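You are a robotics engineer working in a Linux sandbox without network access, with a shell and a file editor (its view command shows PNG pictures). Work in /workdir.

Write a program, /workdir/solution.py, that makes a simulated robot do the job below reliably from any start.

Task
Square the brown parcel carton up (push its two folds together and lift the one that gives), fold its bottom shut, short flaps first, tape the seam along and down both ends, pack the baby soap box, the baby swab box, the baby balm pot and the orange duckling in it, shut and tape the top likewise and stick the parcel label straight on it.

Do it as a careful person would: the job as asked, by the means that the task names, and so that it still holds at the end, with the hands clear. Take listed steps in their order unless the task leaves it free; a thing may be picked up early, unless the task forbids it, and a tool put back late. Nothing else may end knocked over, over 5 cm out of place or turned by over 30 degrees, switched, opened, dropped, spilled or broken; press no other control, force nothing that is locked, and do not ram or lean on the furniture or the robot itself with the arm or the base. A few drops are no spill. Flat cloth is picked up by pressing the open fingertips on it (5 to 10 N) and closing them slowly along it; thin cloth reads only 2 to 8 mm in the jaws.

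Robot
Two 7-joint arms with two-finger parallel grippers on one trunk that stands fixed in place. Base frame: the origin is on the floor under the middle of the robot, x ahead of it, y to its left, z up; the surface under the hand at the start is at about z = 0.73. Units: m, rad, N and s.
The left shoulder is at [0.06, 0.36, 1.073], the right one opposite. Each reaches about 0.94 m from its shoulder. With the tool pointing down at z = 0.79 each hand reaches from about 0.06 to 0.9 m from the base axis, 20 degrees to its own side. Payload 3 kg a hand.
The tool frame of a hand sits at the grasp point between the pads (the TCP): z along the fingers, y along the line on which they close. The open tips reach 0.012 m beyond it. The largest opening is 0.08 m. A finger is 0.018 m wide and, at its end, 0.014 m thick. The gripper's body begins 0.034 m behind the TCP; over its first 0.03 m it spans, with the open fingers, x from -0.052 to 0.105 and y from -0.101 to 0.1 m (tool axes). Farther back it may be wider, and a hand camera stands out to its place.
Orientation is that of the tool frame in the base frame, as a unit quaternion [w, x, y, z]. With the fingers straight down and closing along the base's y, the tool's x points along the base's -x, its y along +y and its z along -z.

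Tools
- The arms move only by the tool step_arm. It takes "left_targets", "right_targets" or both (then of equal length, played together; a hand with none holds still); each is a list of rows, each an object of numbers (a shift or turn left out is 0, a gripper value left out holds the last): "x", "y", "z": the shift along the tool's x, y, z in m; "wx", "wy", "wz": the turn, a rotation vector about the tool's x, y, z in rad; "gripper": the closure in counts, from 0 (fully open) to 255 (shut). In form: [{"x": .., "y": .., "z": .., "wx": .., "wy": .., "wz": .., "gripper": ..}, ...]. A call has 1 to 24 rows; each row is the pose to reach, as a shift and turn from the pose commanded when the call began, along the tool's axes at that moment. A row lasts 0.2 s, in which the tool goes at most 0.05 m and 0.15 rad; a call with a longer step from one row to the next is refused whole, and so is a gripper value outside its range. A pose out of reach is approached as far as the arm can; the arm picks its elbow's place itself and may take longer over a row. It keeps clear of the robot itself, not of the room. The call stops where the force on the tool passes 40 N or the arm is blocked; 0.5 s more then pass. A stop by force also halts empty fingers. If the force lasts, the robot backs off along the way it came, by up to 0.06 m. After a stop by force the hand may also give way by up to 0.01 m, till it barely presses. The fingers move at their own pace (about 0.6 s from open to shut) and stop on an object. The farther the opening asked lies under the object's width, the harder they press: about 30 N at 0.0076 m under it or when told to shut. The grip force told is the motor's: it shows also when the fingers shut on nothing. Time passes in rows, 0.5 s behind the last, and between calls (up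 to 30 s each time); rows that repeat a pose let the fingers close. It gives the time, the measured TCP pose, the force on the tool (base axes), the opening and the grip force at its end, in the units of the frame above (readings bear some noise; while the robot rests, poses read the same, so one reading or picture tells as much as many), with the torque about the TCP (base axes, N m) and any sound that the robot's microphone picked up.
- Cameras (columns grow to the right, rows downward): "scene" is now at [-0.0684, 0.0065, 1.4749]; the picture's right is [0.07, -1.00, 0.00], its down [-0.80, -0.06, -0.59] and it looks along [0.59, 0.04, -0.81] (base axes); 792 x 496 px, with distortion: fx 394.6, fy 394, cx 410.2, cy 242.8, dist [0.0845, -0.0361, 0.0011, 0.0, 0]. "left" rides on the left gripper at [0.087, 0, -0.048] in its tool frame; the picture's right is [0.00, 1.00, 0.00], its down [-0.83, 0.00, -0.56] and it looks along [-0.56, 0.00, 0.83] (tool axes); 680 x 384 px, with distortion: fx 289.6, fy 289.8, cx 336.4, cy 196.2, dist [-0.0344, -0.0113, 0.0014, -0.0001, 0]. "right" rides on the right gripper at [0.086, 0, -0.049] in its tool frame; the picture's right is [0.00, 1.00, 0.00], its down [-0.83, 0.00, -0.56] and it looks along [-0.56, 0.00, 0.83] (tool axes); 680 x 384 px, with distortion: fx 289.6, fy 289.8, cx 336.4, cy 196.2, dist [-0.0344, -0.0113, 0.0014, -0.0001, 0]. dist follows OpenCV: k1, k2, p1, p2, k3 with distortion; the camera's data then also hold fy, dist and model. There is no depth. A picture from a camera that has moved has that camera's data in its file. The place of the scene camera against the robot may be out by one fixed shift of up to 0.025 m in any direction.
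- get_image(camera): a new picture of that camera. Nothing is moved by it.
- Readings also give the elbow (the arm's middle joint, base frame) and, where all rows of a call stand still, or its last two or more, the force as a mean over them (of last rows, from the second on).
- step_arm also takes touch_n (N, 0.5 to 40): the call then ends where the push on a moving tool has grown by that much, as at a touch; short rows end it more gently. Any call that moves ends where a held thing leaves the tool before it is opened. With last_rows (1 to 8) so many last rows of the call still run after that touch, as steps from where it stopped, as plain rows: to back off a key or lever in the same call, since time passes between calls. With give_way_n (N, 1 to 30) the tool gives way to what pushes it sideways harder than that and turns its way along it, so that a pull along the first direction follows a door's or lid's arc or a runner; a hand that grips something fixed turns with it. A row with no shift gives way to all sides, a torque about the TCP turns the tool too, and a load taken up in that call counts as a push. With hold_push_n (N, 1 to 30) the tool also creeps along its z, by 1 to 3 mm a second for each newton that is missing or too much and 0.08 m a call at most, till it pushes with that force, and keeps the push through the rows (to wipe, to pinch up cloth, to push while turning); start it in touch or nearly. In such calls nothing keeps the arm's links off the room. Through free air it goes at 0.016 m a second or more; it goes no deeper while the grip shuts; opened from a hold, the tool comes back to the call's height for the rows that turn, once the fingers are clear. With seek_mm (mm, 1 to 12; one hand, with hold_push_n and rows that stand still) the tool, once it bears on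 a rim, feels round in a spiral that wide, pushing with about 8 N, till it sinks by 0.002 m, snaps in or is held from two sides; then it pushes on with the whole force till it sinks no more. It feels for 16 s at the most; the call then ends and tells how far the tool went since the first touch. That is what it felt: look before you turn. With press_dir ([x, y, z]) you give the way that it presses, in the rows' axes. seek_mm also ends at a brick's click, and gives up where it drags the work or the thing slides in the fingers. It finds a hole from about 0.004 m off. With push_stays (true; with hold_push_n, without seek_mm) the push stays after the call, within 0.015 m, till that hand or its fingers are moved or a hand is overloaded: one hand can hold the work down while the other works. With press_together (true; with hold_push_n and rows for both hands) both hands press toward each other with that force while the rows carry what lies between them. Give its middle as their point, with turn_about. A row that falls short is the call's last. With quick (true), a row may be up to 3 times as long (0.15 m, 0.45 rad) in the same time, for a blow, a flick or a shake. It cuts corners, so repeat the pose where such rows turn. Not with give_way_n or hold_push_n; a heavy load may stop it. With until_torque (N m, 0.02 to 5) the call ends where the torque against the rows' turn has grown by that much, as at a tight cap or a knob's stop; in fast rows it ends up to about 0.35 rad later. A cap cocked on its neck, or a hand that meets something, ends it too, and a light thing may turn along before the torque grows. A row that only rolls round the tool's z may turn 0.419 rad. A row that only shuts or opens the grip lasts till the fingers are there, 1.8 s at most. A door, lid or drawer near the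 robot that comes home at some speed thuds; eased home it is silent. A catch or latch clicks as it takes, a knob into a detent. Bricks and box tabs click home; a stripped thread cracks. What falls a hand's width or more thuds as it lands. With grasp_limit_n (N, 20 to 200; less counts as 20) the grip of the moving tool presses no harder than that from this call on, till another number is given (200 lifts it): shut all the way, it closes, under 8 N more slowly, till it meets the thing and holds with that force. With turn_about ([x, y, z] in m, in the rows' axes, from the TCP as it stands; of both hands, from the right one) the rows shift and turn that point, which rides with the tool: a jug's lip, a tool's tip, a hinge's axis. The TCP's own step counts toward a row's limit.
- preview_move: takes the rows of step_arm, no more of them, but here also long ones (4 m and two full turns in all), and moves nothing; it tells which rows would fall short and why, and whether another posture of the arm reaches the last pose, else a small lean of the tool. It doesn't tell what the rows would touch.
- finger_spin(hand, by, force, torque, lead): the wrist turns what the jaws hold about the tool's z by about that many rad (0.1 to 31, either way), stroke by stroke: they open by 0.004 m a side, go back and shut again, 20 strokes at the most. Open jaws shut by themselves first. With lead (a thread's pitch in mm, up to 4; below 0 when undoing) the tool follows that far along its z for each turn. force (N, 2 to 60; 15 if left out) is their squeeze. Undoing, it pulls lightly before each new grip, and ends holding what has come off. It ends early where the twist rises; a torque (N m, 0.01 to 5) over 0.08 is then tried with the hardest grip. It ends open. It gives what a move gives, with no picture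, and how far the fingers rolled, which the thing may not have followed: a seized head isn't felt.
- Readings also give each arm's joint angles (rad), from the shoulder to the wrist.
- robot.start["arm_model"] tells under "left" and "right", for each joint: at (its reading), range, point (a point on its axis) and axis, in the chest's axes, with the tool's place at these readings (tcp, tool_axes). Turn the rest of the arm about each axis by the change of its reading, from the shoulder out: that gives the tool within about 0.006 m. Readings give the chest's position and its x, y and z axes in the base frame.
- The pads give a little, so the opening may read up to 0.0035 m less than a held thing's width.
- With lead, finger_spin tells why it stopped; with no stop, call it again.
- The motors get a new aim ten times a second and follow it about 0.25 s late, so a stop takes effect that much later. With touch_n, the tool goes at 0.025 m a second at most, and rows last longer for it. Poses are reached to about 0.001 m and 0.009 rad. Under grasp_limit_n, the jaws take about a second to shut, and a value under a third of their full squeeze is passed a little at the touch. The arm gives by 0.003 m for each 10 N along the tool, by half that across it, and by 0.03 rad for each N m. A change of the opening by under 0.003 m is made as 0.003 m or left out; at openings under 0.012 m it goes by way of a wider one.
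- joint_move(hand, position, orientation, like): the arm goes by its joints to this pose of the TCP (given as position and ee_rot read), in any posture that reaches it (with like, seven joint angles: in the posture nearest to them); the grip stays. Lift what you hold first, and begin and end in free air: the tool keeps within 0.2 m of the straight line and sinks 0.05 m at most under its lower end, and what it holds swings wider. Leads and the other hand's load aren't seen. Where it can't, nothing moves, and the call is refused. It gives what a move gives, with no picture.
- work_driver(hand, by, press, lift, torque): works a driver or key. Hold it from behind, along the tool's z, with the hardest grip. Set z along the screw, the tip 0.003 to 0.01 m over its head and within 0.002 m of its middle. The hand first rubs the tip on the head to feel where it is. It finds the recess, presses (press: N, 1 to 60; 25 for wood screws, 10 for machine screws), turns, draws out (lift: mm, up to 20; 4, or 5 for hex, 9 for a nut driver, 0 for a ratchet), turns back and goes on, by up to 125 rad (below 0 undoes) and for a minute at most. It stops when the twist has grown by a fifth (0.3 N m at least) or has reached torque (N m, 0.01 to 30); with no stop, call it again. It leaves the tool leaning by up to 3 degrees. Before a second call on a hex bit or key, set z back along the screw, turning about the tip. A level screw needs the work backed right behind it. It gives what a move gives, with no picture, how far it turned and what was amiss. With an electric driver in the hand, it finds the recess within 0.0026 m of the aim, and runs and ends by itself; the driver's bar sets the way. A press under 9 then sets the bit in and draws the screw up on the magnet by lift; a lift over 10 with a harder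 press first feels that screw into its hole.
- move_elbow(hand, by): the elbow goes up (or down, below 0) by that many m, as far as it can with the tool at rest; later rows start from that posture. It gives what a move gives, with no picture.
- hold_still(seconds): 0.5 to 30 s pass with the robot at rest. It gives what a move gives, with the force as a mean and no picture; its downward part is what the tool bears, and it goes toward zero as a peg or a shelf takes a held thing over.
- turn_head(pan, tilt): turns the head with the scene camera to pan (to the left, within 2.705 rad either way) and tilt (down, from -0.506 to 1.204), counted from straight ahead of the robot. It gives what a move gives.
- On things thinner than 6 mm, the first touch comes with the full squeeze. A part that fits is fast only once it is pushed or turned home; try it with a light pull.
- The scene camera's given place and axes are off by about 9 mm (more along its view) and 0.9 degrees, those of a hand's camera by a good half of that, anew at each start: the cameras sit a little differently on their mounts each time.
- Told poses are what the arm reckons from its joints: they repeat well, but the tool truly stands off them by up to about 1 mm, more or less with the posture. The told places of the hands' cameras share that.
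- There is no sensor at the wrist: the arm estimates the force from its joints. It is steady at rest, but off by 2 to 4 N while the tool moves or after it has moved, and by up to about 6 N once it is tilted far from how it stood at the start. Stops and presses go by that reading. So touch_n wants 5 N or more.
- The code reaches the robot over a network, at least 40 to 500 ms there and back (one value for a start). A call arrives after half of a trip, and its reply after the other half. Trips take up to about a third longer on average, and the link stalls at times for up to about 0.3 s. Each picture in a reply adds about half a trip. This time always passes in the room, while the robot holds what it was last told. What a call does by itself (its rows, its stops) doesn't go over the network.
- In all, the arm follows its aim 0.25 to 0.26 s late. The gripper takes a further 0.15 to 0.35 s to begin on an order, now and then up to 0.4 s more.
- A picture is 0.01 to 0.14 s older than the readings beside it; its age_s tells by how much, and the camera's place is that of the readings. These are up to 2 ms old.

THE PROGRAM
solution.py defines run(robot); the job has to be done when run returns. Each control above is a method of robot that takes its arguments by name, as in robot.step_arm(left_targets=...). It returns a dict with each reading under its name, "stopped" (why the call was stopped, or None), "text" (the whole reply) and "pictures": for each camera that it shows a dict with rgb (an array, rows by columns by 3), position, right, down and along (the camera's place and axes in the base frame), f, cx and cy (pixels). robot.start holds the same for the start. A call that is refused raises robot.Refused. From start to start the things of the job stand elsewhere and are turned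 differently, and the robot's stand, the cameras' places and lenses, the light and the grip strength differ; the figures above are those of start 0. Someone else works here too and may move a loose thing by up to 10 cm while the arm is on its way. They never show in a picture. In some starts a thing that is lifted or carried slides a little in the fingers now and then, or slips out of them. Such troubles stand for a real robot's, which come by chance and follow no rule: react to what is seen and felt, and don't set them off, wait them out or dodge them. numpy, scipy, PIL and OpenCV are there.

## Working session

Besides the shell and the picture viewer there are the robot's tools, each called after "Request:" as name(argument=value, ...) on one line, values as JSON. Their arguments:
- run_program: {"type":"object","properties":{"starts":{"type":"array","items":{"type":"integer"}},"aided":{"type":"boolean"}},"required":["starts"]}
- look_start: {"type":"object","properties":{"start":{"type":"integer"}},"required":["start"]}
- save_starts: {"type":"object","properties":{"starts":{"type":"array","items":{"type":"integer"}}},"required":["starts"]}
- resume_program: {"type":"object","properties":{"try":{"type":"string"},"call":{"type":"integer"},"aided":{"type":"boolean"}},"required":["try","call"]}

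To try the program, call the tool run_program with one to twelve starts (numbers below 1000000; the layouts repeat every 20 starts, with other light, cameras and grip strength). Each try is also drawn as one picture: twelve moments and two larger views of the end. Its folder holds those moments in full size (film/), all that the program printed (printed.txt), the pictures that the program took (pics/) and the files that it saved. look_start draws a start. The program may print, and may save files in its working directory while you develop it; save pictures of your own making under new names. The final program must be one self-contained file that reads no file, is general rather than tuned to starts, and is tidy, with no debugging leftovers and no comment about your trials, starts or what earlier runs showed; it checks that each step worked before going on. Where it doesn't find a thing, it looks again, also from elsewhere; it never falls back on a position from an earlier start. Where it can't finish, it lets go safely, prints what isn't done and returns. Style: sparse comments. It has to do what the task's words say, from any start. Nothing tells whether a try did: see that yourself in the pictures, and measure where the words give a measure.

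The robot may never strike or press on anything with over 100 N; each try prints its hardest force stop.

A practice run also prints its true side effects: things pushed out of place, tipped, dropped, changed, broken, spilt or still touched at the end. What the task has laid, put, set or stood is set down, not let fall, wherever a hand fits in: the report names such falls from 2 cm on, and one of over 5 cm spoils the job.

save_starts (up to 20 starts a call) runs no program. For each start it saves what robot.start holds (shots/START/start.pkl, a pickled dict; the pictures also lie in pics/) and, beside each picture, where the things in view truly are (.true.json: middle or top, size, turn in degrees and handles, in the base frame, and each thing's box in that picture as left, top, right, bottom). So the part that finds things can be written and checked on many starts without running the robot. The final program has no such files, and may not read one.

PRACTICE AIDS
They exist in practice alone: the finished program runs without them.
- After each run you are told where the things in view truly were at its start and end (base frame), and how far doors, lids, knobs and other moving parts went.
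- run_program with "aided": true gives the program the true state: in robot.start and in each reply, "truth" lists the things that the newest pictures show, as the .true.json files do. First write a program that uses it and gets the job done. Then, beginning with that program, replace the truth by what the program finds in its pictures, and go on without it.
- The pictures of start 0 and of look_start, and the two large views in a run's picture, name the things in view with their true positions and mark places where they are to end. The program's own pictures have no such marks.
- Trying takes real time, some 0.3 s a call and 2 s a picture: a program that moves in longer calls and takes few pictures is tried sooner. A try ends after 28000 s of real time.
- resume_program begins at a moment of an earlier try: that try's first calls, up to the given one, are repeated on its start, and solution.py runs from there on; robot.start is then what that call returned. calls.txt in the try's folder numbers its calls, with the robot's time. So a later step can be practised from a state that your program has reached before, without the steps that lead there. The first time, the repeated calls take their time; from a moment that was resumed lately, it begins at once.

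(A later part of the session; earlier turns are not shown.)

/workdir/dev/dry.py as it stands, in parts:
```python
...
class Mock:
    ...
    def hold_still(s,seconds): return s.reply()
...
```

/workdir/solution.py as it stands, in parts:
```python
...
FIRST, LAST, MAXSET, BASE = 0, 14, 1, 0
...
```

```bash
            return gun_grasp(top + x * u + z * Z - aside * n, np.column_stack([-handle, np.cross(n, handle), -n]))

        self.travel({'left': hold(0.07)}, grip=50)
        self.eyes.confirm(box, 'left', 'scene')
        self.move({'left': hold(-0.008)}, speed=0.04)
        self.move({'right': [gun(0.05, 0.02, 0, 0.25), gun(0.15, 0.02, -5, 0.1), gun(0.14, -0.02, -10)]}, speed=0.15, spin=28)
        self.move({'right': gun(0.13, -0.048, -18)}, speed=0.08)
        free = self.arms.force('right')
        self.move({'right': gun(0.108, -0.048, -18)}, speed=0.025)
        self.move({'right': [gun(*w) for w in ((0.108, -0.006, -18), (0.110, 0.004, -15), (0.109, 0.011, -10),
                                               (0.104, 0.013, 5), (0.096, 0.013, 14), (0.08, 0.013, 14))]},
                  speed=0.025, spin=25)
        self.move({'left': hold(0.02)}, speed=0.04)
        self.move({'left': [shifted(hold(0.07), 0.1 * n), side_hold(0.06), side_hold(0.008)]}, grip=OPEN)
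        self.move({'left': side_hold(-0.008)}, speed=0.025)
        for x in (0.05, 0, -0.05, -0.1):
            top += np.clip(0.00035 * (self.arms.force('right')[2] - free[2] - 8), -0.003, 0.003) * Z
            self.move({'right': gun(x, 0.012, 15)}, speed=0.03)
        self.move({'right': [gun(*w) for w in ((-0.108, 0.011, 18), (-0.114, 0.010, 20), (-0.120, 0.008, 25),
                                               (-0.131, 0.001, 35), (-0.132, -0.018, 55))]}, speed=0.02, spin=17)
        self.move({'right': [gun(*w) for w in ((-0.122, -0.018, 55), (-0.119, -0.028, 55), (-0.118, -0.054, 55))]}, speed=0.02)
        self.move({'right': [gun(*w) for w in ((-0.13, -0.054, 55), (-0.145, -0.05, 45), (-0.155, -0.04, 30),
                                               (-0.16, 0, 15), (-0.17, 0.04, 10))]}, speed=0.02, spin=17)
        self.move({'left': side_hold(0.02)}, speed=0.03)
        self.move({'left': shifted(side_hold(0.15), 0.15 * n)})
        self.move({'right': gun(-0.05, 0.06, 10, 0.25)}, speed=0.15)
        box.pose[4:] = 90

    # Packing

    def grasps(self, gift):
        """The ways in which the left hand can take the gift: room (up to 0.015 m) and ease, pose, the hand's shape."""
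        label = self.label
        columns = [(label.place + 0.026 * rot(Z, label.yaw) @ X, label.yaw, 0.06, 0.06, TABLE + 0.075), label.column()]
        columns += [other.column() for other in self.gifts[self.gifts.index(gift) + 1:]]
        for turn, half in itertools.product(gift.turns, (0, 180)):
            yaw = gift.yaw + turn + half
            pose = (gift.place + gift.inset * rot(Z, yaw) @ X + (TABLE + gift.pose[3] + gift.height - gift.depth) * Z,
                    down(yaw, gift.tilt))
            reach = np.linalg.norm(pose[0] - 0.2 * pose[1][:, 2] - vec(0.06, 0.36, 1.073))
            strain = max(0, abs(self.arms.roll('left', pose) + 45) - 140) / 20 + max(0, abs(reach - 0.49) - 0.2) / 0.02
            shape = hand_shape(pose, min(0.08, gift.width + 0.014))
            yield min(clearance(shape, columns), 0.015), 0.01 * strain + 1e-4 * abs(turn - gift.turns[0]) * (len(gift.yaws) > 0), pose, shape

    @staticmethod
    def best_grasp(grasps, columns):
        return max(((min(room, clearance(shape, columns)) - cost, pose) for room, cost, pose, shape in grasps), key=lambda g: g[0])

    def pack_spot(self):
        """Where the open carton leaves the most room to take the gifts."""
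        grasps = [list(self.grasps(gift)) for gift in self.gifts]
        spots = [p for p in block(np.arange(max(0.41, self.edge + 0.09), 0.53, 0.01), np.arange(-0.16, -0.3, -0.01), (0,))
                 if np.hypot(p[0] - 0.06, p[1] - 0.36) < 0.725 and np.hypot(p[0] - 0.06, p[1] + 0.36) > 0.39]
        return max(spots, key=lambda p: sum(self.best_grasp(g, open_carton(p, 90))[0] for g in grasps)
                   + 0.3 * min(0, clearance(p + block((-0.08, 0, 0.08), (0.11,), (0,)), [self.board]) - 0.01)
                   - 0.01 * np.linalg.norm(p - self.spot))

    def pack(self, gift):
        if self.upright.holds(gift.place) and self.upright.holds(self.find(gift).place):
            return True
        box = self.find(self.upright)
        self.find(gift)
        for _ in range(3):
            grasp = self.best_grasp(self.grasps(gift), open_carton(box.place, box.yaw))[1]
            self.travel({'left': shifted(grasp, 0.045 * Z)}, height=1.0, grip=counts(gift.width + 0.014))
            before = gift.place
            pose, share = gift.match([self.eyes.snap('left')], 0.04)
            if share < FOUND:
                raise Setback('the %s is no longer there' % gift.name)
            gift.pose = pose
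            if np.linalg.norm(gift.place - before) < 0.004:
                break
        if self.move({'left': grasp}, speed=0.025, touch_n=7):
            raise Setback('the fingers met something at the ' + gift.name)
        width = self.arms.grip('left', SHUT, limit=20)
        if abs(width - gift.width) > 0.006:
            raise Setback('the %s is not in the hand' % gift.name)
        n = box.toward(X)[1] * gift.side
        target = box.place + gift.across * n
        place = target - gift.inset * n + (TABLE + gift.base + gift.height - gift.depth) * Z, down(bearing(-n), gift.tilt)
        inner = shifted(place, -0.008 * n)
        self.arms.carry('left', at_height(inner, 0.97), 1.0, speed=0.15)
        self.eyes.confirm(box, 'left', 'scene')
        self.move({'left': [shifted(inner, 0.03 * Z), shifted(place, 0.015 * Z), shifted(place, 0.002 * Z)]}, speed=0.04)
        self.arms.grip('left', counts(width + 0.012))
        gift.pose = vec(*target[:2], gift.yaw + bearing(-n) - yaw_and_lean(grasp[1])[0], gift.base)
        self.move({'left': [shifted(place, 0.02 * Z), at_height(inner, 0.97)]}, speed=0.08)

    # The label

    def stick(self):
        box = self.find(self.upright)
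        u, n = box.toward(X)[0], box.toward(Y)[1]
        middle = box.rim + 0.002 * Z + 0.03 * n
        if box.shows(white, middle + block(np.linspace(-0.06, 0.06, 13), np.linspace(-0.04, 0.04, 9), (0,)) @ (u, n, Z)) > 0.35:
            return True
        if self.bring(box, 0, vec(self.flip_spot[0], max(self.spot[1], self.gun_home[1] + 0.25), 0), 0.004):
            self.lay_label(middle, u)

    def lay_label(self, middle, u):
        """Peel the label off the feeder, lay its far end on, press that down, let go and dab the rest on."""
        label = self.find(self.label)
        ahead = rot(Z, label.yaw) @ X

        def pinch(point, way, pitch):
            return point, frame(way * cos(pitch) - Z * sin(pitch), np.cross(Z, way))

        def lay(x, z, pitch=55):
            return pinch(middle + x * u + z * Z, u, pitch)

        def press(x, z, across=0.0):
            return by_tips(middle + x * u + across * np.cross(Z, u) + (z + 0.0015) * Z, down(bearing(u) + 180, -12))

        grasp = pinch(label.place - 0.049 * ahead + (TABLE + 0.079) * Z, ahead, 45)
        self.travel({'left': shifted(grasp, -0.045 * ahead)}, height=1.0, grip=150)
        self.eyes.confirm(label, 'left', 'scene')
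        self.move({'left': grasp}, speed=0.05)
        self.arms.grip('left', SHUT)
        self.move({'left': shifted(grasp, 0.085 * (Z - ahead))}, speed=0.03)
        self.arms.carry('left', lay(-0.005, 0.11, 45), 1.0)
        self.eyes.confirm(self.upright, 'left', 'scene')
        self.move({'left': [lay(-0.005, 0.08, 45), lay(-0.012, 0.07, 45), lay(-0.025, 0.05, 48), lay(-0.035, 0.035, 52),
                            lay(-0.042, 0.022)]}, speed=0.025)
        self.travel({'right': press(0.1, 0.06, -0.22)}, height=0.98, grip=counts(0.03))
        self.move({'right': press(0.075, 0.04)}, speed=0.1)
        self.move({'right': [press(0.045, 0.01), press(0.045, -0.003)]}, speed=0.04)
        self.arms.grip('left', 200)
        self.move({'left': [lay(-0.055, 0.024), lay(-0.09, 0.04), lay(-0.11, 0.07)]}, speed=0.02)
        self.move({'left': shifted(lay(-0.11, 0.07), 0.25 * Y)})
        self.arms.rest('left')
        self.move({'right': [press(x, z) for x in np.linspace(0.045, -0.045, 6) for z in (0.006, -0.003, 0.006)]}, speed=0.03)
        self.arms.rest('right')
E
cat > src/d_run.py <<'E'


def carry_out(job, what, stage):
    setbacks = 0
    for _ in range(12):
        try:
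            if stage():
                return True
        except Setback as setback:
            print('While trying to %s: %s' % (what, setback))
            setbacks += 1
            job.let_go()
            if setbacks == PATIENCE:
                break
    return False


def run(robot):
    job = Job(robot)
    stages = job.stages()
    for k, (what, stage) in enumerate(stages):
        if not carry_out(job, what, stage):
            print('Not done:', '; '.join(what for what, _ in stages[k:]))
            return
    print('The parcel is packed, taped and labelled.')
E
sed -i "s/^FOUND = 0.5 .*/&\nPATIENCE = 4                    # setbacks after which a stage is given up/" src/a_core.py
cat > src/shadow.py <<'E'


# ---------------- development shim ----------------
import json, pickle, base64, traceback, sys, inspect
np.set_printoptions(precision=3, suppress=True, linewidth=200)
_run = run


def _truth(r):
    return {t['name'].replace('brown parcel carton', 'c'): {k: v for k, v in t.items() if k in ('centre', 'yaw', 'tilt', 'now', 'top')} for t in r.get('truth', []) or []}


def _box_pose(T):
    c = T['c']; ang = next((T[k]['now'] if k != 'c back wall' else 180 - T[k]['now'] for k in ('c left wall', 'c right wall', 'c back wall') if k in T), 89)
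    up = c['centre'][2] < 0.82; Q = rot(Z, c['yaw']); u, n = Q[:, 0], Q[:, 1]
    ctr = vec(*c['centre']) + 0.0765 * (cos(ang) * u + sin(ang) * n * (-1 if up else 1)); e = 'top' if up else 'bottom'
    g = lambda s: T.get('c %s %s flap' % (s, e), {}).get('now', np.nan)
    return vec(ctr[0], ctr[1], c['yaw'], 180 - ang if up else ang, g('left'), g('right'), *((g('back'), g('front')) if up else (g('front'), g('back'))))


def _true_pose(thing, T):
    try:
        if isinstance(thing, Box):
            t = _box_pose(T)
            return t if abs(wrap(t[2] - thing.yaw)) < 90 else vec(*t[:2], t[2] + 180, *t[[3, 5, 4, 7, 6]])
        if isinstance(thing, Flat):
            c = T['c']; return vec(*(vec(*c['centre']) - 0.105 * rot(Z, c['yaw']) @ X)[:2], c['yaw'], T['c left wall']['now'] if 'c left wall' in T else 180 - T['c back wall']['now'])
        if thing.name == 'tape gun':
            t = T['blue tape gun']; return vec(*(vec(*t['centre']) + rot(Z, t['yaw']) @ vec(0.141, -0.05, 0))[:2], t['yaw'])
        t = T[thing.name]
        if thing.name == 'parcel label': return vec(*t['centre'][:2], t['yaw'] + 90)
        return vec(*t['centre'][:2], t['yaw'] if 'pot' not in thing.name else thing.yaw, t['centre'][2] - thing.height / 2 - TABLE)
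    except KeyError:
        return None


def _err(thing, T):
    t = _true_pose(thing, T); s = '%s %.3f %.3f %s' % (thing.name.split()[-2 if 'box' in thing.name else -1], *thing.pose[:2], ' '.join('%.0f' % a for a in thing.pose[2:3 if isinstance(thing, Gift) else None]))
    if t is None: return s
    e = thing.pose - t; e[:2] *= 1e3; e[2] = wrap(e[2], 0, 180)
    if isinstance(thing, Gift): e[3] *= 1e3
    tilt = T.get(thing.name, T.get('c', {}) if thing.name == 'carton' else {}).get('tilt', 0)
    return s + ' err ' + ' '.join('%.0f' % a for a in e) + (' tilt %d' % tilt if tilt not in (0, 90) else '')


def run(robot):
    if 'left_position' not in robot.start: robot.start = robot.hold_still(seconds=0.5)
    S = dict(n=BASE, T={}, tag='', fresh={})
    log = open('log.jsonl', 'a'); full = open('full.txt', 'a')

    def say(*a, loud=False):
        print(*a, file=full, flush=True)
        if loud: print(*a)

    def where():
        fs = [f for f in traceback.extract_stack() if f.name in dir(Job) or f.name in dir(Eyes)]
        return '>'.join('%s:%d' % (f.name, f.lineno) for f in fs[-3:])

    for m in ('step_arm', 'joint_move', 'hold_still', 'get_image', 'turn_head', 'move_elbow'):
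        def w(f, m):
            def g(**k):
                S['n'] += 1
                r = f(**k); T = _truth(r); S['T'].update(T); S['fresh'].update(T)
                d = dict(n=S['n'], m=m, at=where(), T=T, t=r.get('time_s'), stopped=r.get('stopped'),
                         text=[l for l in r.get('text', '').split('\n') if l.startswith('heard') or 'leant' in l or 'reach' in l])
                if m == 'get_image':
                    p = r['pictures'][k['camera']]; d.update(cam=k['camera'], pos=[float(x) for x in p['position']], tag=S['tag'])
                    r0 = job.arms.now
                else: r0 = r
                d['tool'] = {h: [r0[h + '_position'], r0[h + '_ee_rot'], r0[h + '_joint angles'], r0[h + '_opening'], r0[h + '_wrist_force']] for h in SIDE}
                print(json.dumps(d), file=log, flush=True)
                if any('thud' in l or 'leant' in l for l in d['text']): say('  !', S['n'], d['at'], d['text'], loud=True)
                return r
            return g
        setattr(robot, m, w(getattr(robot, m), m))

    things = lambda: dict(flat=job.flat, inverted=job.inverted, upright=job.upright, gun=job.gun, label=job.label, **{g.name: g for g in job.gifts})

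    def state():
        return dict(poses={k: t.pose.copy() for k, t in things().items()}, carton=next(k for k, t in things().items() if t is job.carton), errors=job.eyes.errors,
                    attrs={k: v for k, v in job.__dict__.items() if isinstance(v, (np.ndarray, float, bool, int, set, list, dict)) or k == 'board'})

    find, confirm = Eyes.find, Eyes.confirm

    def find2(self, *forms):
        n = S['n']; S['fresh'] = {}; S['tag'] = [next(k for k, t in things().items() if t is forms[0]), forms[0].pose.tolist()]
        t = find(self, *forms)
        if S['n'] > n: say('  %d find %s share %.2f' % (S['n'], _err(t, S['fresh']), fit(t.model, t.pose, t.spread * 0.01, t.views, t.colour, 0.003)[1]))
        return t

    def confirm2(self, thing, *cameras):
        S['fresh'] = {}; S['tag'] = [next(k for k, t in things().items() if t is thing), thing.pose.tolist()]
        try: return confirm(self, thing, *cameras)
        finally: say('  %d confirm %s' % (S['n'], _err(thing, S['fresh'])))

    Eyes.find, Eyes.confirm = find2, confirm2
    job = Job(robot)
    if STATE:
        st = pickle.loads(base64.b64decode(STATE))
        for k, t in things().items(): t.pose = st['poses'][k]
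        job.carton = things()[st['carton']]; job.eyes.errors = st['errors']; job.__dict__.update(st['attrs'])
    let_go = job.let_go; setbacks = [0]

    def let_go2():
        say('    at', S['n'], ' '.join('%s:%d' % (f.name, f.lineno) for f in traceback.extract_tb(sys.exc_info()[2])[1:]), loud=True)
        setbacks[0] += 1
        if setbacks[0] > MAXSET: job.eyes.snap('scene'); job.eyes.snap('left'); job.eyes.snap('right'); raise KeyboardInterrupt
        let_go()
    job.let_go = let_go2
    stages = job.stages()
    try:
        for k, (what, stage) in list(enumerate(stages))[FIRST:LAST + 1]:
            def step():
                pickle.dump(state(), open('state_%d_%d.pkl' % (k, S['n']), 'wb'))
                say('== %d %s call %d t=%.0f' % (k, what, S['n'], job.arms.now['time_s']))
                return stage()
            if not carry_out(job, what, step):
                print('Not done:', what, 'call', S['n']); return
            if k == 0:
                for t in things().values():
                    if not isinstance(t, Box): say('  survey', _err(t, S['T']))
                say('  plan', {k: np.round(getattr(job, k), 3).tolist() for k in 'edge spot tape_spot flip_spot gun_home gun_park'.split()})
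        print('done', LAST, 'call', S['n'], 't=%.0f' % job.arms.now['time_s'])
    except KeyboardInterrupt:
        pass
E
cat > mk.sh <<'E'
#!/bin/bash
# mk.sh FIRST LAST MAXSET [STATE.pkl]     or: mk.sh final
cd /workdir
if [ "$1" = final ]; then cat src/a_core.py src/b_see.py src/c_job.py src/d_run.py > solution.py
else
  ST=None; BASE=0
  if [ -n "$4" ]; then ST="'$(base64 -w0 $4)'"; BASE=$(basename $4 .pkl | cut -d_ -f3); echo "resume at call $BASE"; fi
  { cat src/a_core.py src/b_see.py src/c_job.py src/d_run.py src/shadow.py; echo "FIRST, LAST, MAXSET, BASE = $1, $2, $3, $BASE"; echo "STATE = $ST"; } > solution.py
fi
python3 -m py_compile solution.py
E
./mk.sh 0 14 1; cat dev/dry.py | head -60; cat runs/073_start19/calls.txt | head -8 | cut -c1-200
```

```text
"""dry run: reach of every pose of the job for a given spot"""
import sys,pickle,numpy as np
from types import SimpleNamespace as NS
K={}; exec(open('/workdir/dev/kin.py').read().split("if __name__")[0],K)
exec(open('/workdir/src/a_core.py').read()); exec(open('/workdir/src/c_job.py').read())
exec(open('/workdir/src/aid.py').read().split('def truth_box')[0])
exec(open('/workdir/dev/coll.py').read().split('if __name__')[0])
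class Mock:
    class Refused(Exception): pass
    def __init__(s):
        s.q={h:K['ARM'][h].at.copy() for h in SIDE}; s.P={h:K['ARM'][h].fk(s.q[h])[:2] for h in SIDE}; s.start=s.reply(); s.gap=(9,); s.worst={}
    def reply(s):
        r=dict(text='',stopped=None,time_s=0)
        for h in SIDE:
            x,y,z,w=Rotation.from_matrix(s.P[h][1]).as_quat()
            r.update({h+'_position':list(s.P[h][0]),h+'_ee_rot':[w,x,y,z],h+'_joint angles':list(s.q[h]),h+'_opening':0.0035,h+'_wrist_force':[0,0,0]})
        return r
    def go(s,h,p,R,q,it):
        q,e,m,P=K['ARM'][h].ik(p,R,q,it); s.q[h]=q; s.P[h]=(p,R)
        d=np.linalg.norm(P[5]-P[1]); w=s.worst.setdefault(h,dict(e=(0,),m=(9,),d=(0,),s=(9,)))
        if e>w['e'][0]: w['e']=(round(e,3),p.round(2).tolist())
        if m<w['m'][0]: w['m']=(round(m,2),q.round(1).tolist())
        if d>w['d'][0]: w['d']=(round(d,3),p.round(2).tolist())
        if abs(q[5])<w['s'][0]: w['s']=(round(abs(q[5]),2),)
    def step_arm(s,left_targets=None,right_targets=None,**k):
        P0=dict(s.P)
        for i in range(len(left_targets or right_targets)):
            for h,rows in (('left',left_targets),('right',right_targets)):
                if not rows: continue
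                p,R=P0[h]; r=rows[i]
                g=lambda *k:vec(*[r.get(c,0) for c in k])
                s.go(h,p+R@g('x','y','z'),R@Rotation.from_rotvec(g('wx','wy','wz')).as_matrix(),s.q[h],12)
            G=gaps(K['ARM'],s.q['left'],s.q['right'])[0]
            if G[0]<s.gap[0]: s.gap=G+(s.P['left'][0].round(2).tolist(),s.P['right'][0].round(2).tolist())
        return s.reply()
    def joint_move(s,hand,position,orientation,like):
        w,x,y,z=orientation; s.go(hand,vec(*position),Rotation.from_quat([x,y,z,w]).as_matrix(),vec(*like),60); return s.reply()
    def hold_still(s,seconds): return s.reply()
class Eyes:
    def __init__(s,arms): pass
    def log(s,t): pass
    def box(s): return s.b
    def flat(s): return s.f
    def gun(s): return s.g
    def gift(s,g,close=0): return NS(place=s.gp,yaw=20)
    def label(s): return s.l
def test(x,y,b,r,az,only=None):
    ts=vec(0.06+r*cos(b),-0.36+r*sin(b),0); az+=b
    R=Mock(); J=Job(R); E=J.eyes; J.edge=x-0.2 if x<0.51 else 0.38; J.spot=vec(x,y,0); J.gun_home=(vec(x+0.15,y-0.3,0.759),0); J.flip_spot=vec(x,y-0.04,0)
    E.g=J.gun_park(); E.gp=vec(x,y+0.35,0.738); E.l=(vec(x+0.22,y+0.3,0.805),10)
    def B(up,yaw,s=60,l=0): E.b=Box((ts if yaw==az else vec(x,y,0))+Z*(0.8435 if up else 0.9165),yaw,90,[s,s],[l,l])
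    def F(a): E.f=NS(fold=vec(max(0.28,J.edge),y,0),u=X,yaw=0,angle=a)
    J.check_pinch=lambda h:None
    grip=J.arms.grip; W=[0.022]
    J.arms.grip=lambda h,v,limit=200:W[0]
    def pack(g): W[0]=g.width; B(1,90,0,-39); J.pack(g); W[0]=0.022
    steps=[('fetch',lambda:(F(2),J.fetch_flat())),('break',J.break_flat),('square',lambda:(F(22),J.square_up())),('shorts',lambda:(B(0,90),J.fold_shorts())),('longs',J.fold_longs),
      ('turn',lambda:J.turn(az,ts)),('tape',lambda:(B(0,az,60,50),J.tape())),('turn0',lambda:J.turn(0,J.flip_spot)),('flip',lambda:(B(0,0),J.flip())),('spread',lambda:(B(1,0),J.spread(False))),('open',J.turn_open),('spread2',lambda:(B(1,90),J.spread(True)))]+[(g.name,lambda g=g:pack(g)) for g in GIFTS]+[
      ('shorts2',J.fold_shorts),('longs2',lambda:(B(1,90,60,-39),J.fold_longs())),('turn2',lambda:J.turn(az,ts)),('tape2',lambda:(B(1,az,60,50),J.tape())),('turn3',lambda:J.turn(0,J.spot)),('label',lambda:(B(1,0),J.label()))]
    print('SPOT',b,r,round(az-b),'%.3f %.3f'%(x,y))
1 1.4 s step_arm
2 4.6 s joint_move
3 7.0 s joint_move
4 7.3 s get_image
5 10.2 s joint_move
6 11.3 s step_arm
7 11.5 s get_image
8 14.4 s joint_move
```

```bash
cd /workdir; python3 - <<'E'
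s=open('src/shadow.py').read()
s=s.replace("""    if 'left_position' not in robot.start: robot.start = robot.hold_still(seconds=0.5)
    S = dict(n=BASE, T={}, tag='', fresh={})""","""    S = dict(n=BASE, T={}, tag='', fresh={})
    if 'left_position' not in robot.start: robot.start = robot.hold_still(seconds=0.5); S['n'] += 1""")
open('src/shadow.py','w').write(s)
E
./mk.sh 0 14 1
```

```text
(no output)
```

Request:
run_program(starts=[19,0,1,10], aided=true)

```text
start 19: the program ran to its end; ended at 1504 s after 666 calls; force stops 0; side effects: none; picture: runs/076_start19/film.png
truly, at the start (base frame, m): brown parcel carton middle [0.496, -0.112, 0.732], turned 0.0 degrees; baby soap box middle [0.394, 0.339, 0.754], turned 5.0 degrees; brown parcel carton inside top [0.496, -0.162, 0.808], turned 0.0 degrees; baby swab box middle [0.516, 0.272, 0.759], turned 15.0 degrees; baby balm pot middle [0.411, 0.252, 0.758], turned -79.0 degrees; orange duckling middle [0.5, 0.359, 0.761], turned -149.0 degrees; parcel label middle [0.673, 0.147, 0.805], turned -67.0 degrees; brown parcel carton left bottom flap middle [0.466, -0.202, 0.738], turned to 0.0 degrees (shut 90.0, open 0.0); brown parcel carton left wall middle [0.465, -0.112, 0.738], turned to 2.0 degrees (shut 90.0, open 0.0); brown parcel carton front bottom flap middle [0.496, -0.206, 0.732], turned to 0.0 degrees (shut 90.0, open 0.0); brown parcel carton back bottom flap middle [0.646, -0.206, 0.741], turned to 0.0 degrees (shut 90.0, open 0.0); brown parcel carton back wall middle [0.645, -0.112, 0.741], turned to 178.0 degrees (shut 90.0, open 0.0); brown parcel carton left top flap middle [0.465, -0.022, 0.738], turned to 0.0 degrees (shut 90.0, open 0.0); gift board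 middle [0.457, 0.307, 0.734], turned -79.0 degrees; brown parcel carton front top flap middle [0.495, -0.018, 0.732], turned to 0.0 degrees (shut 90.0, open 0.0); blue tape gun middle [0.467, -0.401, 0.759], turned -7.0 degrees
truly, at the end (base frame, m): brown parcel carton middle [0.472, -0.236, 0.787], turned 180.0 degrees; parcel label middle [0.485, -0.132, 0.845], turned -91.0 degrees; blue tape gun middle [0.467, -0.401, 0.759], turned -6.0 degrees; gift board middle [0.457, 0.307, 0.734], turned -79.0 degrees
truly, parts that move: brown parcel carton left bottom flap turns from 90 (shut) to 0 (open) degrees: 0 at the start, 0 to 111.4 on the way, 89.7 at the end; brown parcel carton left wall turns from 90 (shut) to 0 (open) degrees: 2 at the start, 2 to 135 on the way, 89.9 at the end; brown parcel carton front bottom flap turns from 90 (shut) to 0 (open) degrees: 0 at the start, 0 to 90.3 on the way, 90 at the end; brown parcel carton back bottom flap turns from 90 (shut) to 0 (open) degrees: 0 at the start, -16.3 to 90.3 on the way, 89.9 at the end; brown parcel carton back wall turns from 90 (shut) to 0 (open) degrees: 178 at the start, 45 to 178 on the way, 90.1 at the end; brown parcel carton left top flap turns from 90 (shut) to 0 (open) degrees: 0 at the start, -80.8 to 111 on the way, 89.7 at the end; brown parcel carton front top flap turns from 90 (shut) to 0 (open) degrees: 0 at the start, -79.7 to 90.3 on the way, 89.9 at the end; brown parcel carton back top flap turns from 90 (shut) to 0 (open) degrees: 0 at the start, -79.7 to 90.3 on the way, 90 at the end
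done 14 call 666 t=1504

start 0: the program ran to its end; ended at 1519 s after 644 calls; force stops 0; side effects: none; picture: runs/076_start0/film.png
truly, at the start (base frame, m): brown parcel carton middle [0.424, -0.065, 0.732], turned -23.0 degrees; baby soap box middle [0.461, 0.292, 0.754], turned -127.0 degrees; brown parcel carton inside top [0.405, -0.111, 0.808], turned -23.0 degrees; baby swab box middle [0.33, 0.246, 0.759], turned -117.0 degrees; baby balm pot middle [0.385, 0.338, 0.758], turned 149.0 degrees; orange duckling middle [0.405, 0.201, 0.761], turned 79.0 degrees; parcel label middle [0.627, 0.282, 0.805], turned -103.0 degrees; label feeder middle [0.652, 0.277, 0.767], turned -103.0 degrees; brown parcel carton left wall middle [0.396, -0.053, 0.738], turned to 2.0 degrees (shut 90.0, open 0.0); brown parcel carton back wall middle [0.562, -0.124, 0.741], turned to 178.0 degrees (shut 90.0, open 0.0); gift board middle [0.395, 0.267, 0.734], turned 149.0 degrees; brown parcel carton left top flap middle [0.432, 0.03, 0.738], turned to 0.0 degrees (shut 90.0, open 0.0); brown parcel carton front top flap middle [0.461, 0.021, 0.732], turned to 0.0 degrees (shut 90.0, open 0.0); brown parcel carton back top flap middle [0.599, -0.038, 0.741], turned to 0.0 degrees (shut 90.0, open 0.0); brown parcel carton left bottom flap middle [0.361, -0.136, 0.738], turned to 0.0 degrees (shut 90.0, open 0.0); brown parcel carton front bottom flap middle [0.387, -0.151, 0.732], turned to 0.0 degrees (shut 90.0, open 0.0)
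truly, at the end (base frame, m): brown parcel carton middle [0.48, -0.237, 0.787], turned 179.0 degrees; parcel label middle [0.627, 0.282, 0.805], turned -103.0 degrees; label feeder middle [0.652, 0.277, 0.767], turned -103.0 degrees; gift board middle [0.395, 0.267, 0.734], turned 149.0 degrees; blue tape gun middle [0.461, -0.61, 0.759], turned 0.0 degrees; brown parcel carton back wall middle [0.481, -0.084, 0.787], turned to 90.2 degrees (shut 90.0, open 0.0); brown parcel carton back top flap middle [0.48, -0.122, 0.843], turned to 90.2 degrees (shut 90.0, open 0.0)
truly, parts that move: brown parcel carton left wall turns from 90 (shut) to 0 (open) degrees: 2 at the start, 2 to 135 on the way, 89.8 at the end; brown parcel carton back wall turns from 90 (shut) to 0 (open) degrees: 178 at the start, 45 to 178 on the way, 90.2 at the end; brown parcel carton left top flap turns from 90 (shut) to 0 (open) degrees: 0 at the start, -78.9 to 109.8 on the way, 89.9 at the end; brown parcel carton front top flap turns from 90 (shut) to 0 (open) degrees: 0 at the start, -78.5 to 90.3 on the way, 90.2 at the end; brown parcel carton back top flap turns from 90 (shut) to 0 (open) degrees: 0 at the start, -80.3 to 90.3 on the way, 90.2 at the end; brown parcel carton left bottom flap turns from 90 (shut) to 0 (open) degrees: 0 at the start, 0 to 111.2 on the way, 89.7 at the end; brown parcel carton front bottom flap turns from 90 (shut) to 0 (open) degrees: 0 at the start, -0.3 to 90.3 on the way, 90 at the end; brown parcel carton back bottom flap turns from 90 (shut) to 0 (open) degrees: 0 at the start, -22.5 to 90.3 on the way, 90 at the end
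While trying to stick the label on: left hand out of reach, approached as far as the arm can: row 2 (row 2: joint 6 at its end (1 is at the shoulder); short by 0.017 m and 0.0 rad)
    at 623 step:1425 stick:1250 lay_label:1267 travel:198 move:149
While trying to stick the label on: left hand out of reach, approached as far as the arm can: row 2 (row 2: joint 6 at its end (1 is at the shoulder); short by 0.017 m and 0.0 rad)
    at 641 step:1425 stick:1250 lay_label:1267 travel:198 move:149

start 1: the program ran to its end; ended at 141 s after 79 calls; force stops 0; side effects: none; picture: runs/076_start1/film.png
truly, at the start (base frame, m): brown parcel carton middle [0.42, -0.332, 0.732], turned -24.0 degrees; baby soap box middle [0.4, 0.111, 0.754], turned -51.0 degrees; brown parcel carton inside top [0.4, -0.378, 0.808], turned -24.0 degrees; baby swab box middle [0.413, -0.027, 0.759], turned -41.0 degrees; baby balm pot middle [0.337, 0.049, 0.758], turned -135.0 degrees; orange duckling middle [0.475, 0.035, 0.761], turned 155.0 degrees; parcel label middle [0.617, 0.084, 0.805], turned -96.0 degrees; blue tape gun middle [0.422, -0.579, 0.759], turned -1.0 degrees; label feeder middle [0.642, 0.081, 0.767], turned -96.0 degrees; brown parcel carton back bottom flap middle [0.52, -0.479, 0.741], turned to 0.0 degrees (shut 90.0, open 0.0); gift board middle [0.408, 0.042, 0.734], turned -135.0 degrees; brown parcel carton front bottom flap middle [0.382, -0.418, 0.732], turned to 0.0 degrees (shut 90.0, open 0.0); brown parcel carton left bottom flap middle [0.357, -0.402, 0.738], turned to 0.0 degrees (shut 90.0, open 0.0); brown parcel carton back wall middle [0.558, -0.393, 0.741], turned to 178.0 degrees (shut 90.0, open 0.0); brown parcel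 carton left wall middle [0.393, -0.32, 0.738], turned to 2.0 degrees (shut 90.0, open 0.0); brown parcel carton left top flap middle [0.429, -0.238, 0.738], turned to 0.0 degrees (shut 90.0, open 0.0)
truly, at the end (base frame, m): brown parcel carton middle [0.42, -0.332, 0.732], turned -24.0 degrees; baby soap box middle [0.4, 0.111, 0.754], turned -51.0 degrees; brown parcel carton inside top [0.4, -0.378, 0.808], turned -24.0 degrees; baby swab box middle [0.413, -0.027, 0.759], turned -41.0 degrees; baby balm pot middle [0.337, 0.049, 0.758], turned -135.0 degrees; orange duckling middle [0.475, 0.035, 0.761], turned 155.0 degrees; parcel label middle [0.617, 0.084, 0.805], turned -96.0 degrees; brown parcel carton back bottom flap middle [0.52, -0.479, 0.741], turned to 0.0 degrees (shut 90.0, open 0.0); brown parcel carton back top flap middle [0.595, -0.307, 0.741], turned to 0.0 degrees (shut 90.0, open 0.0); brown parcel carton back wall middle [0.558, -0.393, 0.741], turned to 178.0 degrees (shut 90.0, open 0.0); brown parcel carton front top flap middle [0.458, -0.246, 0.732], turned to 0.0 degrees (shut 90.0, open 0.0); brown parcel carton front bottom flap middle [0.382, -0.418, 0.732], turned to 0.0 degrees (shut 90.0, open 0.0); brown parcel carton left top flap middle [0.429, -0.238, 0.738], turned to 0.0 degrees (shut 90.0, open 0.0); brown parcel carton left bottom flap middle [0.357, -0.402, 0.738], turned to 0.0 degrees (shut 90.0, open 0.0); brown parcel carton left wall middle [0.393, -0.32, 0.738], turned to 2.0 degrees (shut 90.0, open 0.0); parcel leaflet middle [0.801, -0.368, 0.863], turned -87.0 degrees
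truly, parts that move: brown parcel carton back bottom flap turns from 90 (shut) to 0 (open) degrees: 0 at the start, 0 to 0 on the way, 0 at the end; brown parcel carton front bottom flap turns from 90 (shut) to 0 (open) degrees: 0 at the start, 0 to 0 on the way, 0 at the end; brown parcel carton left bottom flap turns from 90 (shut) to 0 (open) degrees: 0 at the start, 0 to 0 on the way, 0 at the end; brown parcel carton back wall turns from 90 (shut) to 0 (open) degrees: 178 at the start, 178 to 178 on the way, 178 at the end; brown parcel carton left wall turns from 90 (shut) to 0 (open) degrees: 2 at the start, 2 to 2 on the way, 2 at the end; brown parcel carton left top flap turns from 90 (shut) to 0 (open) degrees: 0 at the start, 0 to 0 on the way, 0 at the end; brown parcel carton back top flap turns from 90 (shut) to 0 (open) degrees: 0 at the start, 0 to 0 on the way, 0 at the end; brown parcel carton front top flap turns from 90 (shut) to 0 (open) degrees: 0 at the start, 0 to 0 on the way, 0 at the end
   (no way) left [ 0.55  -0.276  1.08 ]
While trying to square the carton up: left hand out of reach, approached as far as the arm can: row 24 (row 24: the arm is stretched; short by 0.023 m and 0.052 rad)
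    at 62 step:1425 square:848 fetch:860 travel:195 carry:182 move:149
   (no way) left [ 0.55  -0.276  1.08 ]
While trying to square the carton up: left hand out of reach, approached as far as the arm can: row 24 (row 24: the arm is stretched; short by 0.023 m and 0.052 rad)
    at 76 step:1425 square:848 fetch:860 travel:195 carry:182 move:149

start 10: the program ran to its end; ended at 1573 s after 674 calls; force stops 0; side effects: none; picture: runs/076_start10/film.png
truly, at the start (base frame, m): brown parcel carton middle [0.549, -0.197, 0.732], turned 11.0 degrees; baby soap box middle [0.57, 0.155, 0.754], turned -72.0 degrees; brown parcel carton inside top [0.559, -0.245, 0.808], turned 11.0 degrees; baby swab box middle [0.534, 0.021, 0.759], turned -62.0 degrees; baby balm pot middle [0.49, 0.119, 0.758], turned -156.0 degrees; orange duckling middle [0.614, 0.057, 0.761], turned 134.0 degrees; parcel label middle [0.734, 0.09, 0.805], turned -88.0 degrees; gift board middle [0.554, 0.087, 0.734], turned -156.0 degrees; brown parcel carton front top flap middle [0.53, -0.105, 0.732], turned to 0.0 degrees (shut 90.0, open 0.0); brown parcel carton left top flap middle [0.502, -0.115, 0.738], turned to 0.0 degrees (shut 90.0, open 0.0); brown parcel carton left bottom flap middle [0.537, -0.291, 0.738], turned to 0.0 degrees (shut 90.0, open 0.0); label feeder middle [0.76, 0.091, 0.767], turned -88.0 degrees; brown parcel carton left wall middle [0.52, -0.203, 0.738], turned to 2.0 degrees (shut 90.0, open 0.0); brown parcel carton back top flap middle [0.677, -0.075, 0.741], turned to 0.0 degrees (shut 90.0, open 0.0); brown parcel carton front bottom flap middle [0.568, -0.289, 0.732], turned to 0.0 degrees (shut 90.0, open 0.0); brown parcel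 carton back wall middle [0.696, -0.167, 0.741], turned to 178.0 degrees (shut 90.0, open 0.0)
truly, at the end (base frame, m): brown parcel carton middle [0.494, -0.276, 0.787], turned -180.0 degrees; parcel label middle [0.473, -0.17, 0.845], turned -90.0 degrees; blue tape gun middle [0.635, -0.568, 0.759], turned 15.0 degrees
truly, parts that move: brown parcel carton front top flap turns from 90 (shut) to 0 (open) degrees: 0 at the start, -79.6 to 90.3 on the way, 89.9 at the end; brown parcel carton left top flap turns from 90 (shut) to 0 (open) degrees: 0 at the start, -81.1 to 111.7 on the way, 89.7 at the end; brown parcel carton left bottom flap turns from 90 (shut) to 0 (open) degrees: 0 at the start, 0 to 113.8 on the way, 89.7 at the end; brown parcel carton left wall turns from 90 (shut) to 0 (open) degrees: 2 at the start, 2 to 135 on the way, 89.8 at the end; brown parcel carton back top flap turns from 90 (shut) to 0 (open) degrees: 0 at the start, -80.2 to 90.3 on the way, 90 at the end; brown parcel carton front bottom flap turns from 90 (shut) to 0 (open) degrees: 0 at the start, -0.6 to 90.3 on the way, 90 at the end; brown parcel carton back wall turns from 90 (shut) to 0 (open) degrees: 178 at the start, 45 to 178 on the way, 90.2 at the end; brown parcel carton back bottom flap turns from 90 (shut) to 0 (open) degrees: 0 at the start, -23.7 to 90.3 on the way, 90 at the end
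  ! 223 seal:1137>tape:1159 ['the right upper arm leant on something, up to 17 N']
  ! 224 seal:1137>tape:1161 ['the right upper arm leant on something, up to 18 N', 'heard: rip']
done 14 call 674 t=1573
```

```bash
cd /workdir; cat runs/076_start10/full.txt | cut -c1-150
```

```text
== 0 look over the table call 0 t=0
  survey carton 0.449 -0.217 12 2 err 3 -0 1 0
  survey gun 0.784 -0.580 15 err -1 2 1
  survey label 0.735 0.090 2 err 1 0 0
  survey soap 0.571 0.155 108 err 1 -0 0 1
  survey swab 0.535 0.021 118 err 1 -0 -0 -0
  survey pot 0.491 0.119 -3 err 1 -0 0 2
  survey duckling 0.614 0.057 134 err 0 0 0 -1
  plan {'edge': 0.386, 'spot': [0.491, -0.2, 0.0], 'tape_spot': [0.477, -0.2, 0.0], 'flip_spot': [0.496, -0.25, 0.0], 'gun_home': [0.784, -0.58, 14.67
== 1 lay the tape gun aside call 30 t=58
  33 find gun 0.784 -0.580 15 err -0 1 1 share 0.97
  38 confirm gun 0.784 -0.580 15 err -0 1 1
== 1 lay the tape gun aside call 45 t=92
  49 find gun 0.706 -0.699 1 err 0 1 1 share 0.98
== 2 square the carton up call 51 t=102
  58 find carton 0.447 -0.218 11 3 err 1 -1 0 1 share 0.81
  65 confirm carton 0.447 -0.218 11 3 err 1 -1 0 1
== 2 square the carton up call 68 t=134
  78 find carton 0.380 -0.200 0 3 err 1 -0 0 1 share 0.75
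  86 confirm carton 0.380 -0.200 0 3 err 1 -0 0 1
== 2 square the carton up call 91 t=182
  101 find carton 0.379 -0.198 -0 19 err 2 1 -0 0 share 0.73
  106 confirm carton 0.379 -0.198 -0 19 err 2 1 -0 0
== 2 square the carton up call 123 t=262
  130 find carton 0.506 -0.198 91 88 -1 5 -7 0 err 1 1 1 -2 -1 3 1 0 share 0.74
== 3 fold the bottom shut call 130 t=277
  136 confirm carton 0.506 -0.198 91 88 -1 5 -7 0 err 1 1 1 -2 -1 3 1 0
== 3 fold the bottom shut call 140 t=300
  147 find carton 0.507 -0.198 90 88 63 63 -9 -1 err 1 -0 0 -2 -2 -1 -1 -1 share 0.73
  153 confirm carton 0.507 -0.198 90 88 63 63 -9 -1 err 1 -0 0 -2 -2 -1 -1 -1
== 3 fold the bottom shut call 168 t=364
  174 find carton 0.518 -0.195 88 88 85 84 52 54 err 2 1 0 -2 -2 -4 6 2 share 0.75
== 4 tape the bottom call 174 t=379
  180 confirm carton 0.518 -0.195 88 88 85 84 52 54 err 2 1 0 -2 -2 -4 6 2
== 4 tape the bottom call 184 t=404
  191 find carton 0.460 -0.212 30 87 85 85 52 65 err 1 -2 0 -3 -2 -2 6 14 share 0.65
  196 confirm carton 0.460 -0.212 30 87 85 85 52 65 err 1 -2 0 -3 -2 -2 6 14
== 4 tape the bottom call 198 t=437
  204 find carton 0.479 -0.202 30 87 85 84 60 62 err 3 -2 0 -2 -2 -3 14 11 share 0.70
  207 find gun 0.707 -0.699 1 err 1 1 1 share 0.99
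  212 confirm gun 0.707 -0.699 1 err 1 1 1
  219 confirm carton 0.479 -0.202 30 87 85 84 60 62 err 3 -2 0 -2 -2 -3 14 11
  ! 223 seal:1137>tape:1159 ['the right upper arm leant on something, up to 17 N']
  ! 224 seal:1137>tape:1161 ['the right upper arm leant on something, up to 18 N', 'heard: rip']
== 4 tape the bottom call 246 t=567
  253 find carton 0.478 -0.202 31 88 90 90 87 84 err 1 -2 1 -2 0 0 -3 -6 share 0.72
== 5 turn the carton over call 253 t=584
  259 confirm carton 0.478 -0.202 31 88 90 90 87 84 err 1 -2 1 -2 0 0 -3 -6
== 5 turn the carton over call 263 t=606
  270 find carton 0.466 -0.251 360 92 90 90 86 87 err 3 -1 -0 2 0 0 -4 -3 share 0.75
  275 confirm carton 0.466 -0.251 360 92 90 90 86 87 err 3 -1 -0 2 0 nan -4 -3
== 5 turn the carton over call 277 t=638
  283 find carton 0.496 -0.250 359 93 90 90 86 87 err 1 -1 -1 3 1 0 -4 -3 share 0.79
  289 confirm carton 0.496 -0.250 359 93 90 90 86 87 err 1 -1 -1 3 1 nan -4 -3
== 5 turn the carton over call 299 t=698
  303 find carton 0.499 -0.251 -0 92 -2 2 2 2 err 1 -1 -0 2 -1 1 1 2 share 0.79
== 6 open the top call 303 t=708
  309 confirm carton 0.499 -0.251 -0 92 -2 2 2 2 err 1 -1 -0 2 -1 1 1 2
== 6 open the top call 312 t=732
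  320 find carton 0.499 -0.253 -1 92 -2 2 -42 -46 err 1 -2 -1 2 -1 1 2 -2 share 0.73
  324 confirm carton 0.499 -0.253 -1 92 -2 2 -42 -46 err 1 -2 -1 2 -1 1 2 -2
== 6 open the top call 330 t=770
  336 find carton 0.491 -0.209 -90 88 2 0 -42 -43 err 0 1 -0 -2 3 -1 2 1 share 0.70
  342 confirm carton 0.491 -0.209 -90 88 2 0 -42 -43 err 0 1 -0 -2 3 -1 2 1
== 6 open the top call 345 t=809
  353 find carton 0.491 -0.212 270 90 -48 -42 -43 -42 err 1 -2 -0 -0 -3 2 1 1 share 0.67
== 7 pack the baby soap box call 353 t=827
  357 find soap 0.571 0.155 109 err 1 0 1 4 share 0.99
  367 confirm carton 0.491 -0.212 270 90 -48 -42 -43 -42 err 1 -2 -0 -0 -3 2 1 1
== 7 pack the baby soap box call 371 t=868
  375 find soap 0.464 -0.213 172 err 0 -1 1 -1 tilt 3 share 0.51
== 8 pack the baby swab box call 375 t=874
  381 find carton 0.493 -0.212 270 89 -46 -43 -44 -41 err 2 -1 1 -1 -2 1 0 2 share 0.67
  385 find swab 0.536 0.020 118 err 2 -1 0 -4 share 1.00
  396 confirm carton 0.493 -0.212 270 89 -46 -43 -44 -41 err 2 -1 1 -1 -2 1 0 2
== 8 pack the baby swab box call 400 t=936
  404 find swab 0.539 -0.211 272 err 0 -0 2 1 share 0.70
== 9 pack the baby balm pot call 404 t=943
  410 find carton 0.493 -0.212 270 89 -47 -43 -43 -41 err 2 -1 1 -1 -2 1 1 2 share 0.61
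  414 find pot 0.490 0.119 -3 err 0 -0 0 4 share 1.00
  424 confirm carton 0.493 -0.212 270 89 -47 -43 -43 -41 err 2 -1 1 -1 -2 1 1 2
== 9 pack the baby balm pot call 427 t=996
  431 find pot 0.470 -0.211 0 err 1 -0 0 -0 tilt 4 share 0.56
== 10 pack the orange duckling call 431 t=1002
  437 find carton 0.493 -0.210 270 89 -44 -45 -43 -42 err 1 0 1 -2 0 -1 1 2 share 0.64
  441 find duckling 0.614 0.057 133 err -0 0 -1 1 share 0.99
  451 confirm carton 0.493 -0.210 270 89 -44 -45 -43 -42 err 1 0 1 -2 0 -1 1 2
== 10 pack the orange duckling call 454 t=1057
  458 find duckling 0.535 -0.212 163 err 2 -1 -2 -2 share 0.95
== 11 fold the top shut call 458 t=1064
  464 find carton 0.493 -0.212 270 90 -46 -43 -44 -41 err 2 -1 1 -1 -1 1 0 2 share 0.65
  470 confirm carton 0.493 -0.212 270 90 -46 -43 -44 -41 err 2 -1 1 -1 -1 1 0 2
== 11 fold the top shut call 474 t=1103
  481 find carton 0.493 -0.211 269 88 64 63 -44 -41 err 2 1 0 -2 0 -1 0 2 share 0.71
  487 confirm carton 0.493 -0.211 269 88 64 63 -44 -41 err 2 1 0 -2 0 -1 0 2
== 11 fold the top shut call 503 t=1172
  510 find carton 0.499 -0.212 268 88 85 87 54 47 err 1 -0 0 -2 -2 -0 3 1 share 0.76
== 12 tape the top call 510 t=1190
  516 confirm carton 0.499 -0.212 268 88 85 87 54 47 err 1 -0 0 -2 -2 -0 3 1
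== 12 tape the top call 520 t=1215
  527 find carton 0.473 -0.205 210 87 83 86 61 62 err 2 -1 0 -3 -4 -1 10 16 share 0.68
  530 find gun 0.706 -0.701 -0 err -0 -1 -0 share 0.99
  535 confirm gun 0.706 -0.701 -0 err -0 -1 -0
  542 confirm carton 0.473 -0.205 210 87 83 86 61 62 err 2 -1 0 -3 -4 -1 10 16
== 12 tape the top call 569 t=1344
  579 find carton 0.473 -0.205 210 90 90 90 85 92 err 1 -1 -0 -0 0 0 -5 3 share 0.70
== 13 stick the label on call 579 t=1362
  586 confirm carton 0.473 -0.205 210 90 90 90 85 92 err 1 -1 -0 -0 0 0 -5 3
== 13 stick the label on call 590 t=1386
  600 find carton 0.466 -0.201 180 93 90 90 86 99 err 1 -1 -0 3 1 0 -4 9 share 0.68
  606 confirm carton 0.466 -0.201 180 93 90 90 86 99 err 1 -1 -0 3 nan 0 -4 9
== 13 stick the label on call 608 t=1421
  617 find carton 0.496 -0.201 180 92 42 90 99 87 err 1 -0 -0 2 -48 1 9 -3 share 0.69
  622 find label 0.735 0.091 2 err 1 1 0 share 1.00
  627 confirm label 0.735 0.091 2 err 1 1 0
  634 confirm carton 0.496 -0.201 180 92 42 90 99 87 err 1 -0 -0 2 -48 1 9 -3
== 13 stick the label on call 648 t=1524
  653 find carton 0.495 -0.200 179 93 39 91 98 87 err 2 -0 -1 2 -51 1 8 -3 share 0.73
== 14 put the tape gun back call 653 t=1536
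  656 find gun 0.706 -0.700 0 err 0 0 0 share 0.99
  661 confirm gun 0.706 -0.700 0 err 0 0 0
== 14 put the tape gun back call 668 t=1563
  672 find gun 0.784 -0.580 15 err -0 0 0 share 1.00
```

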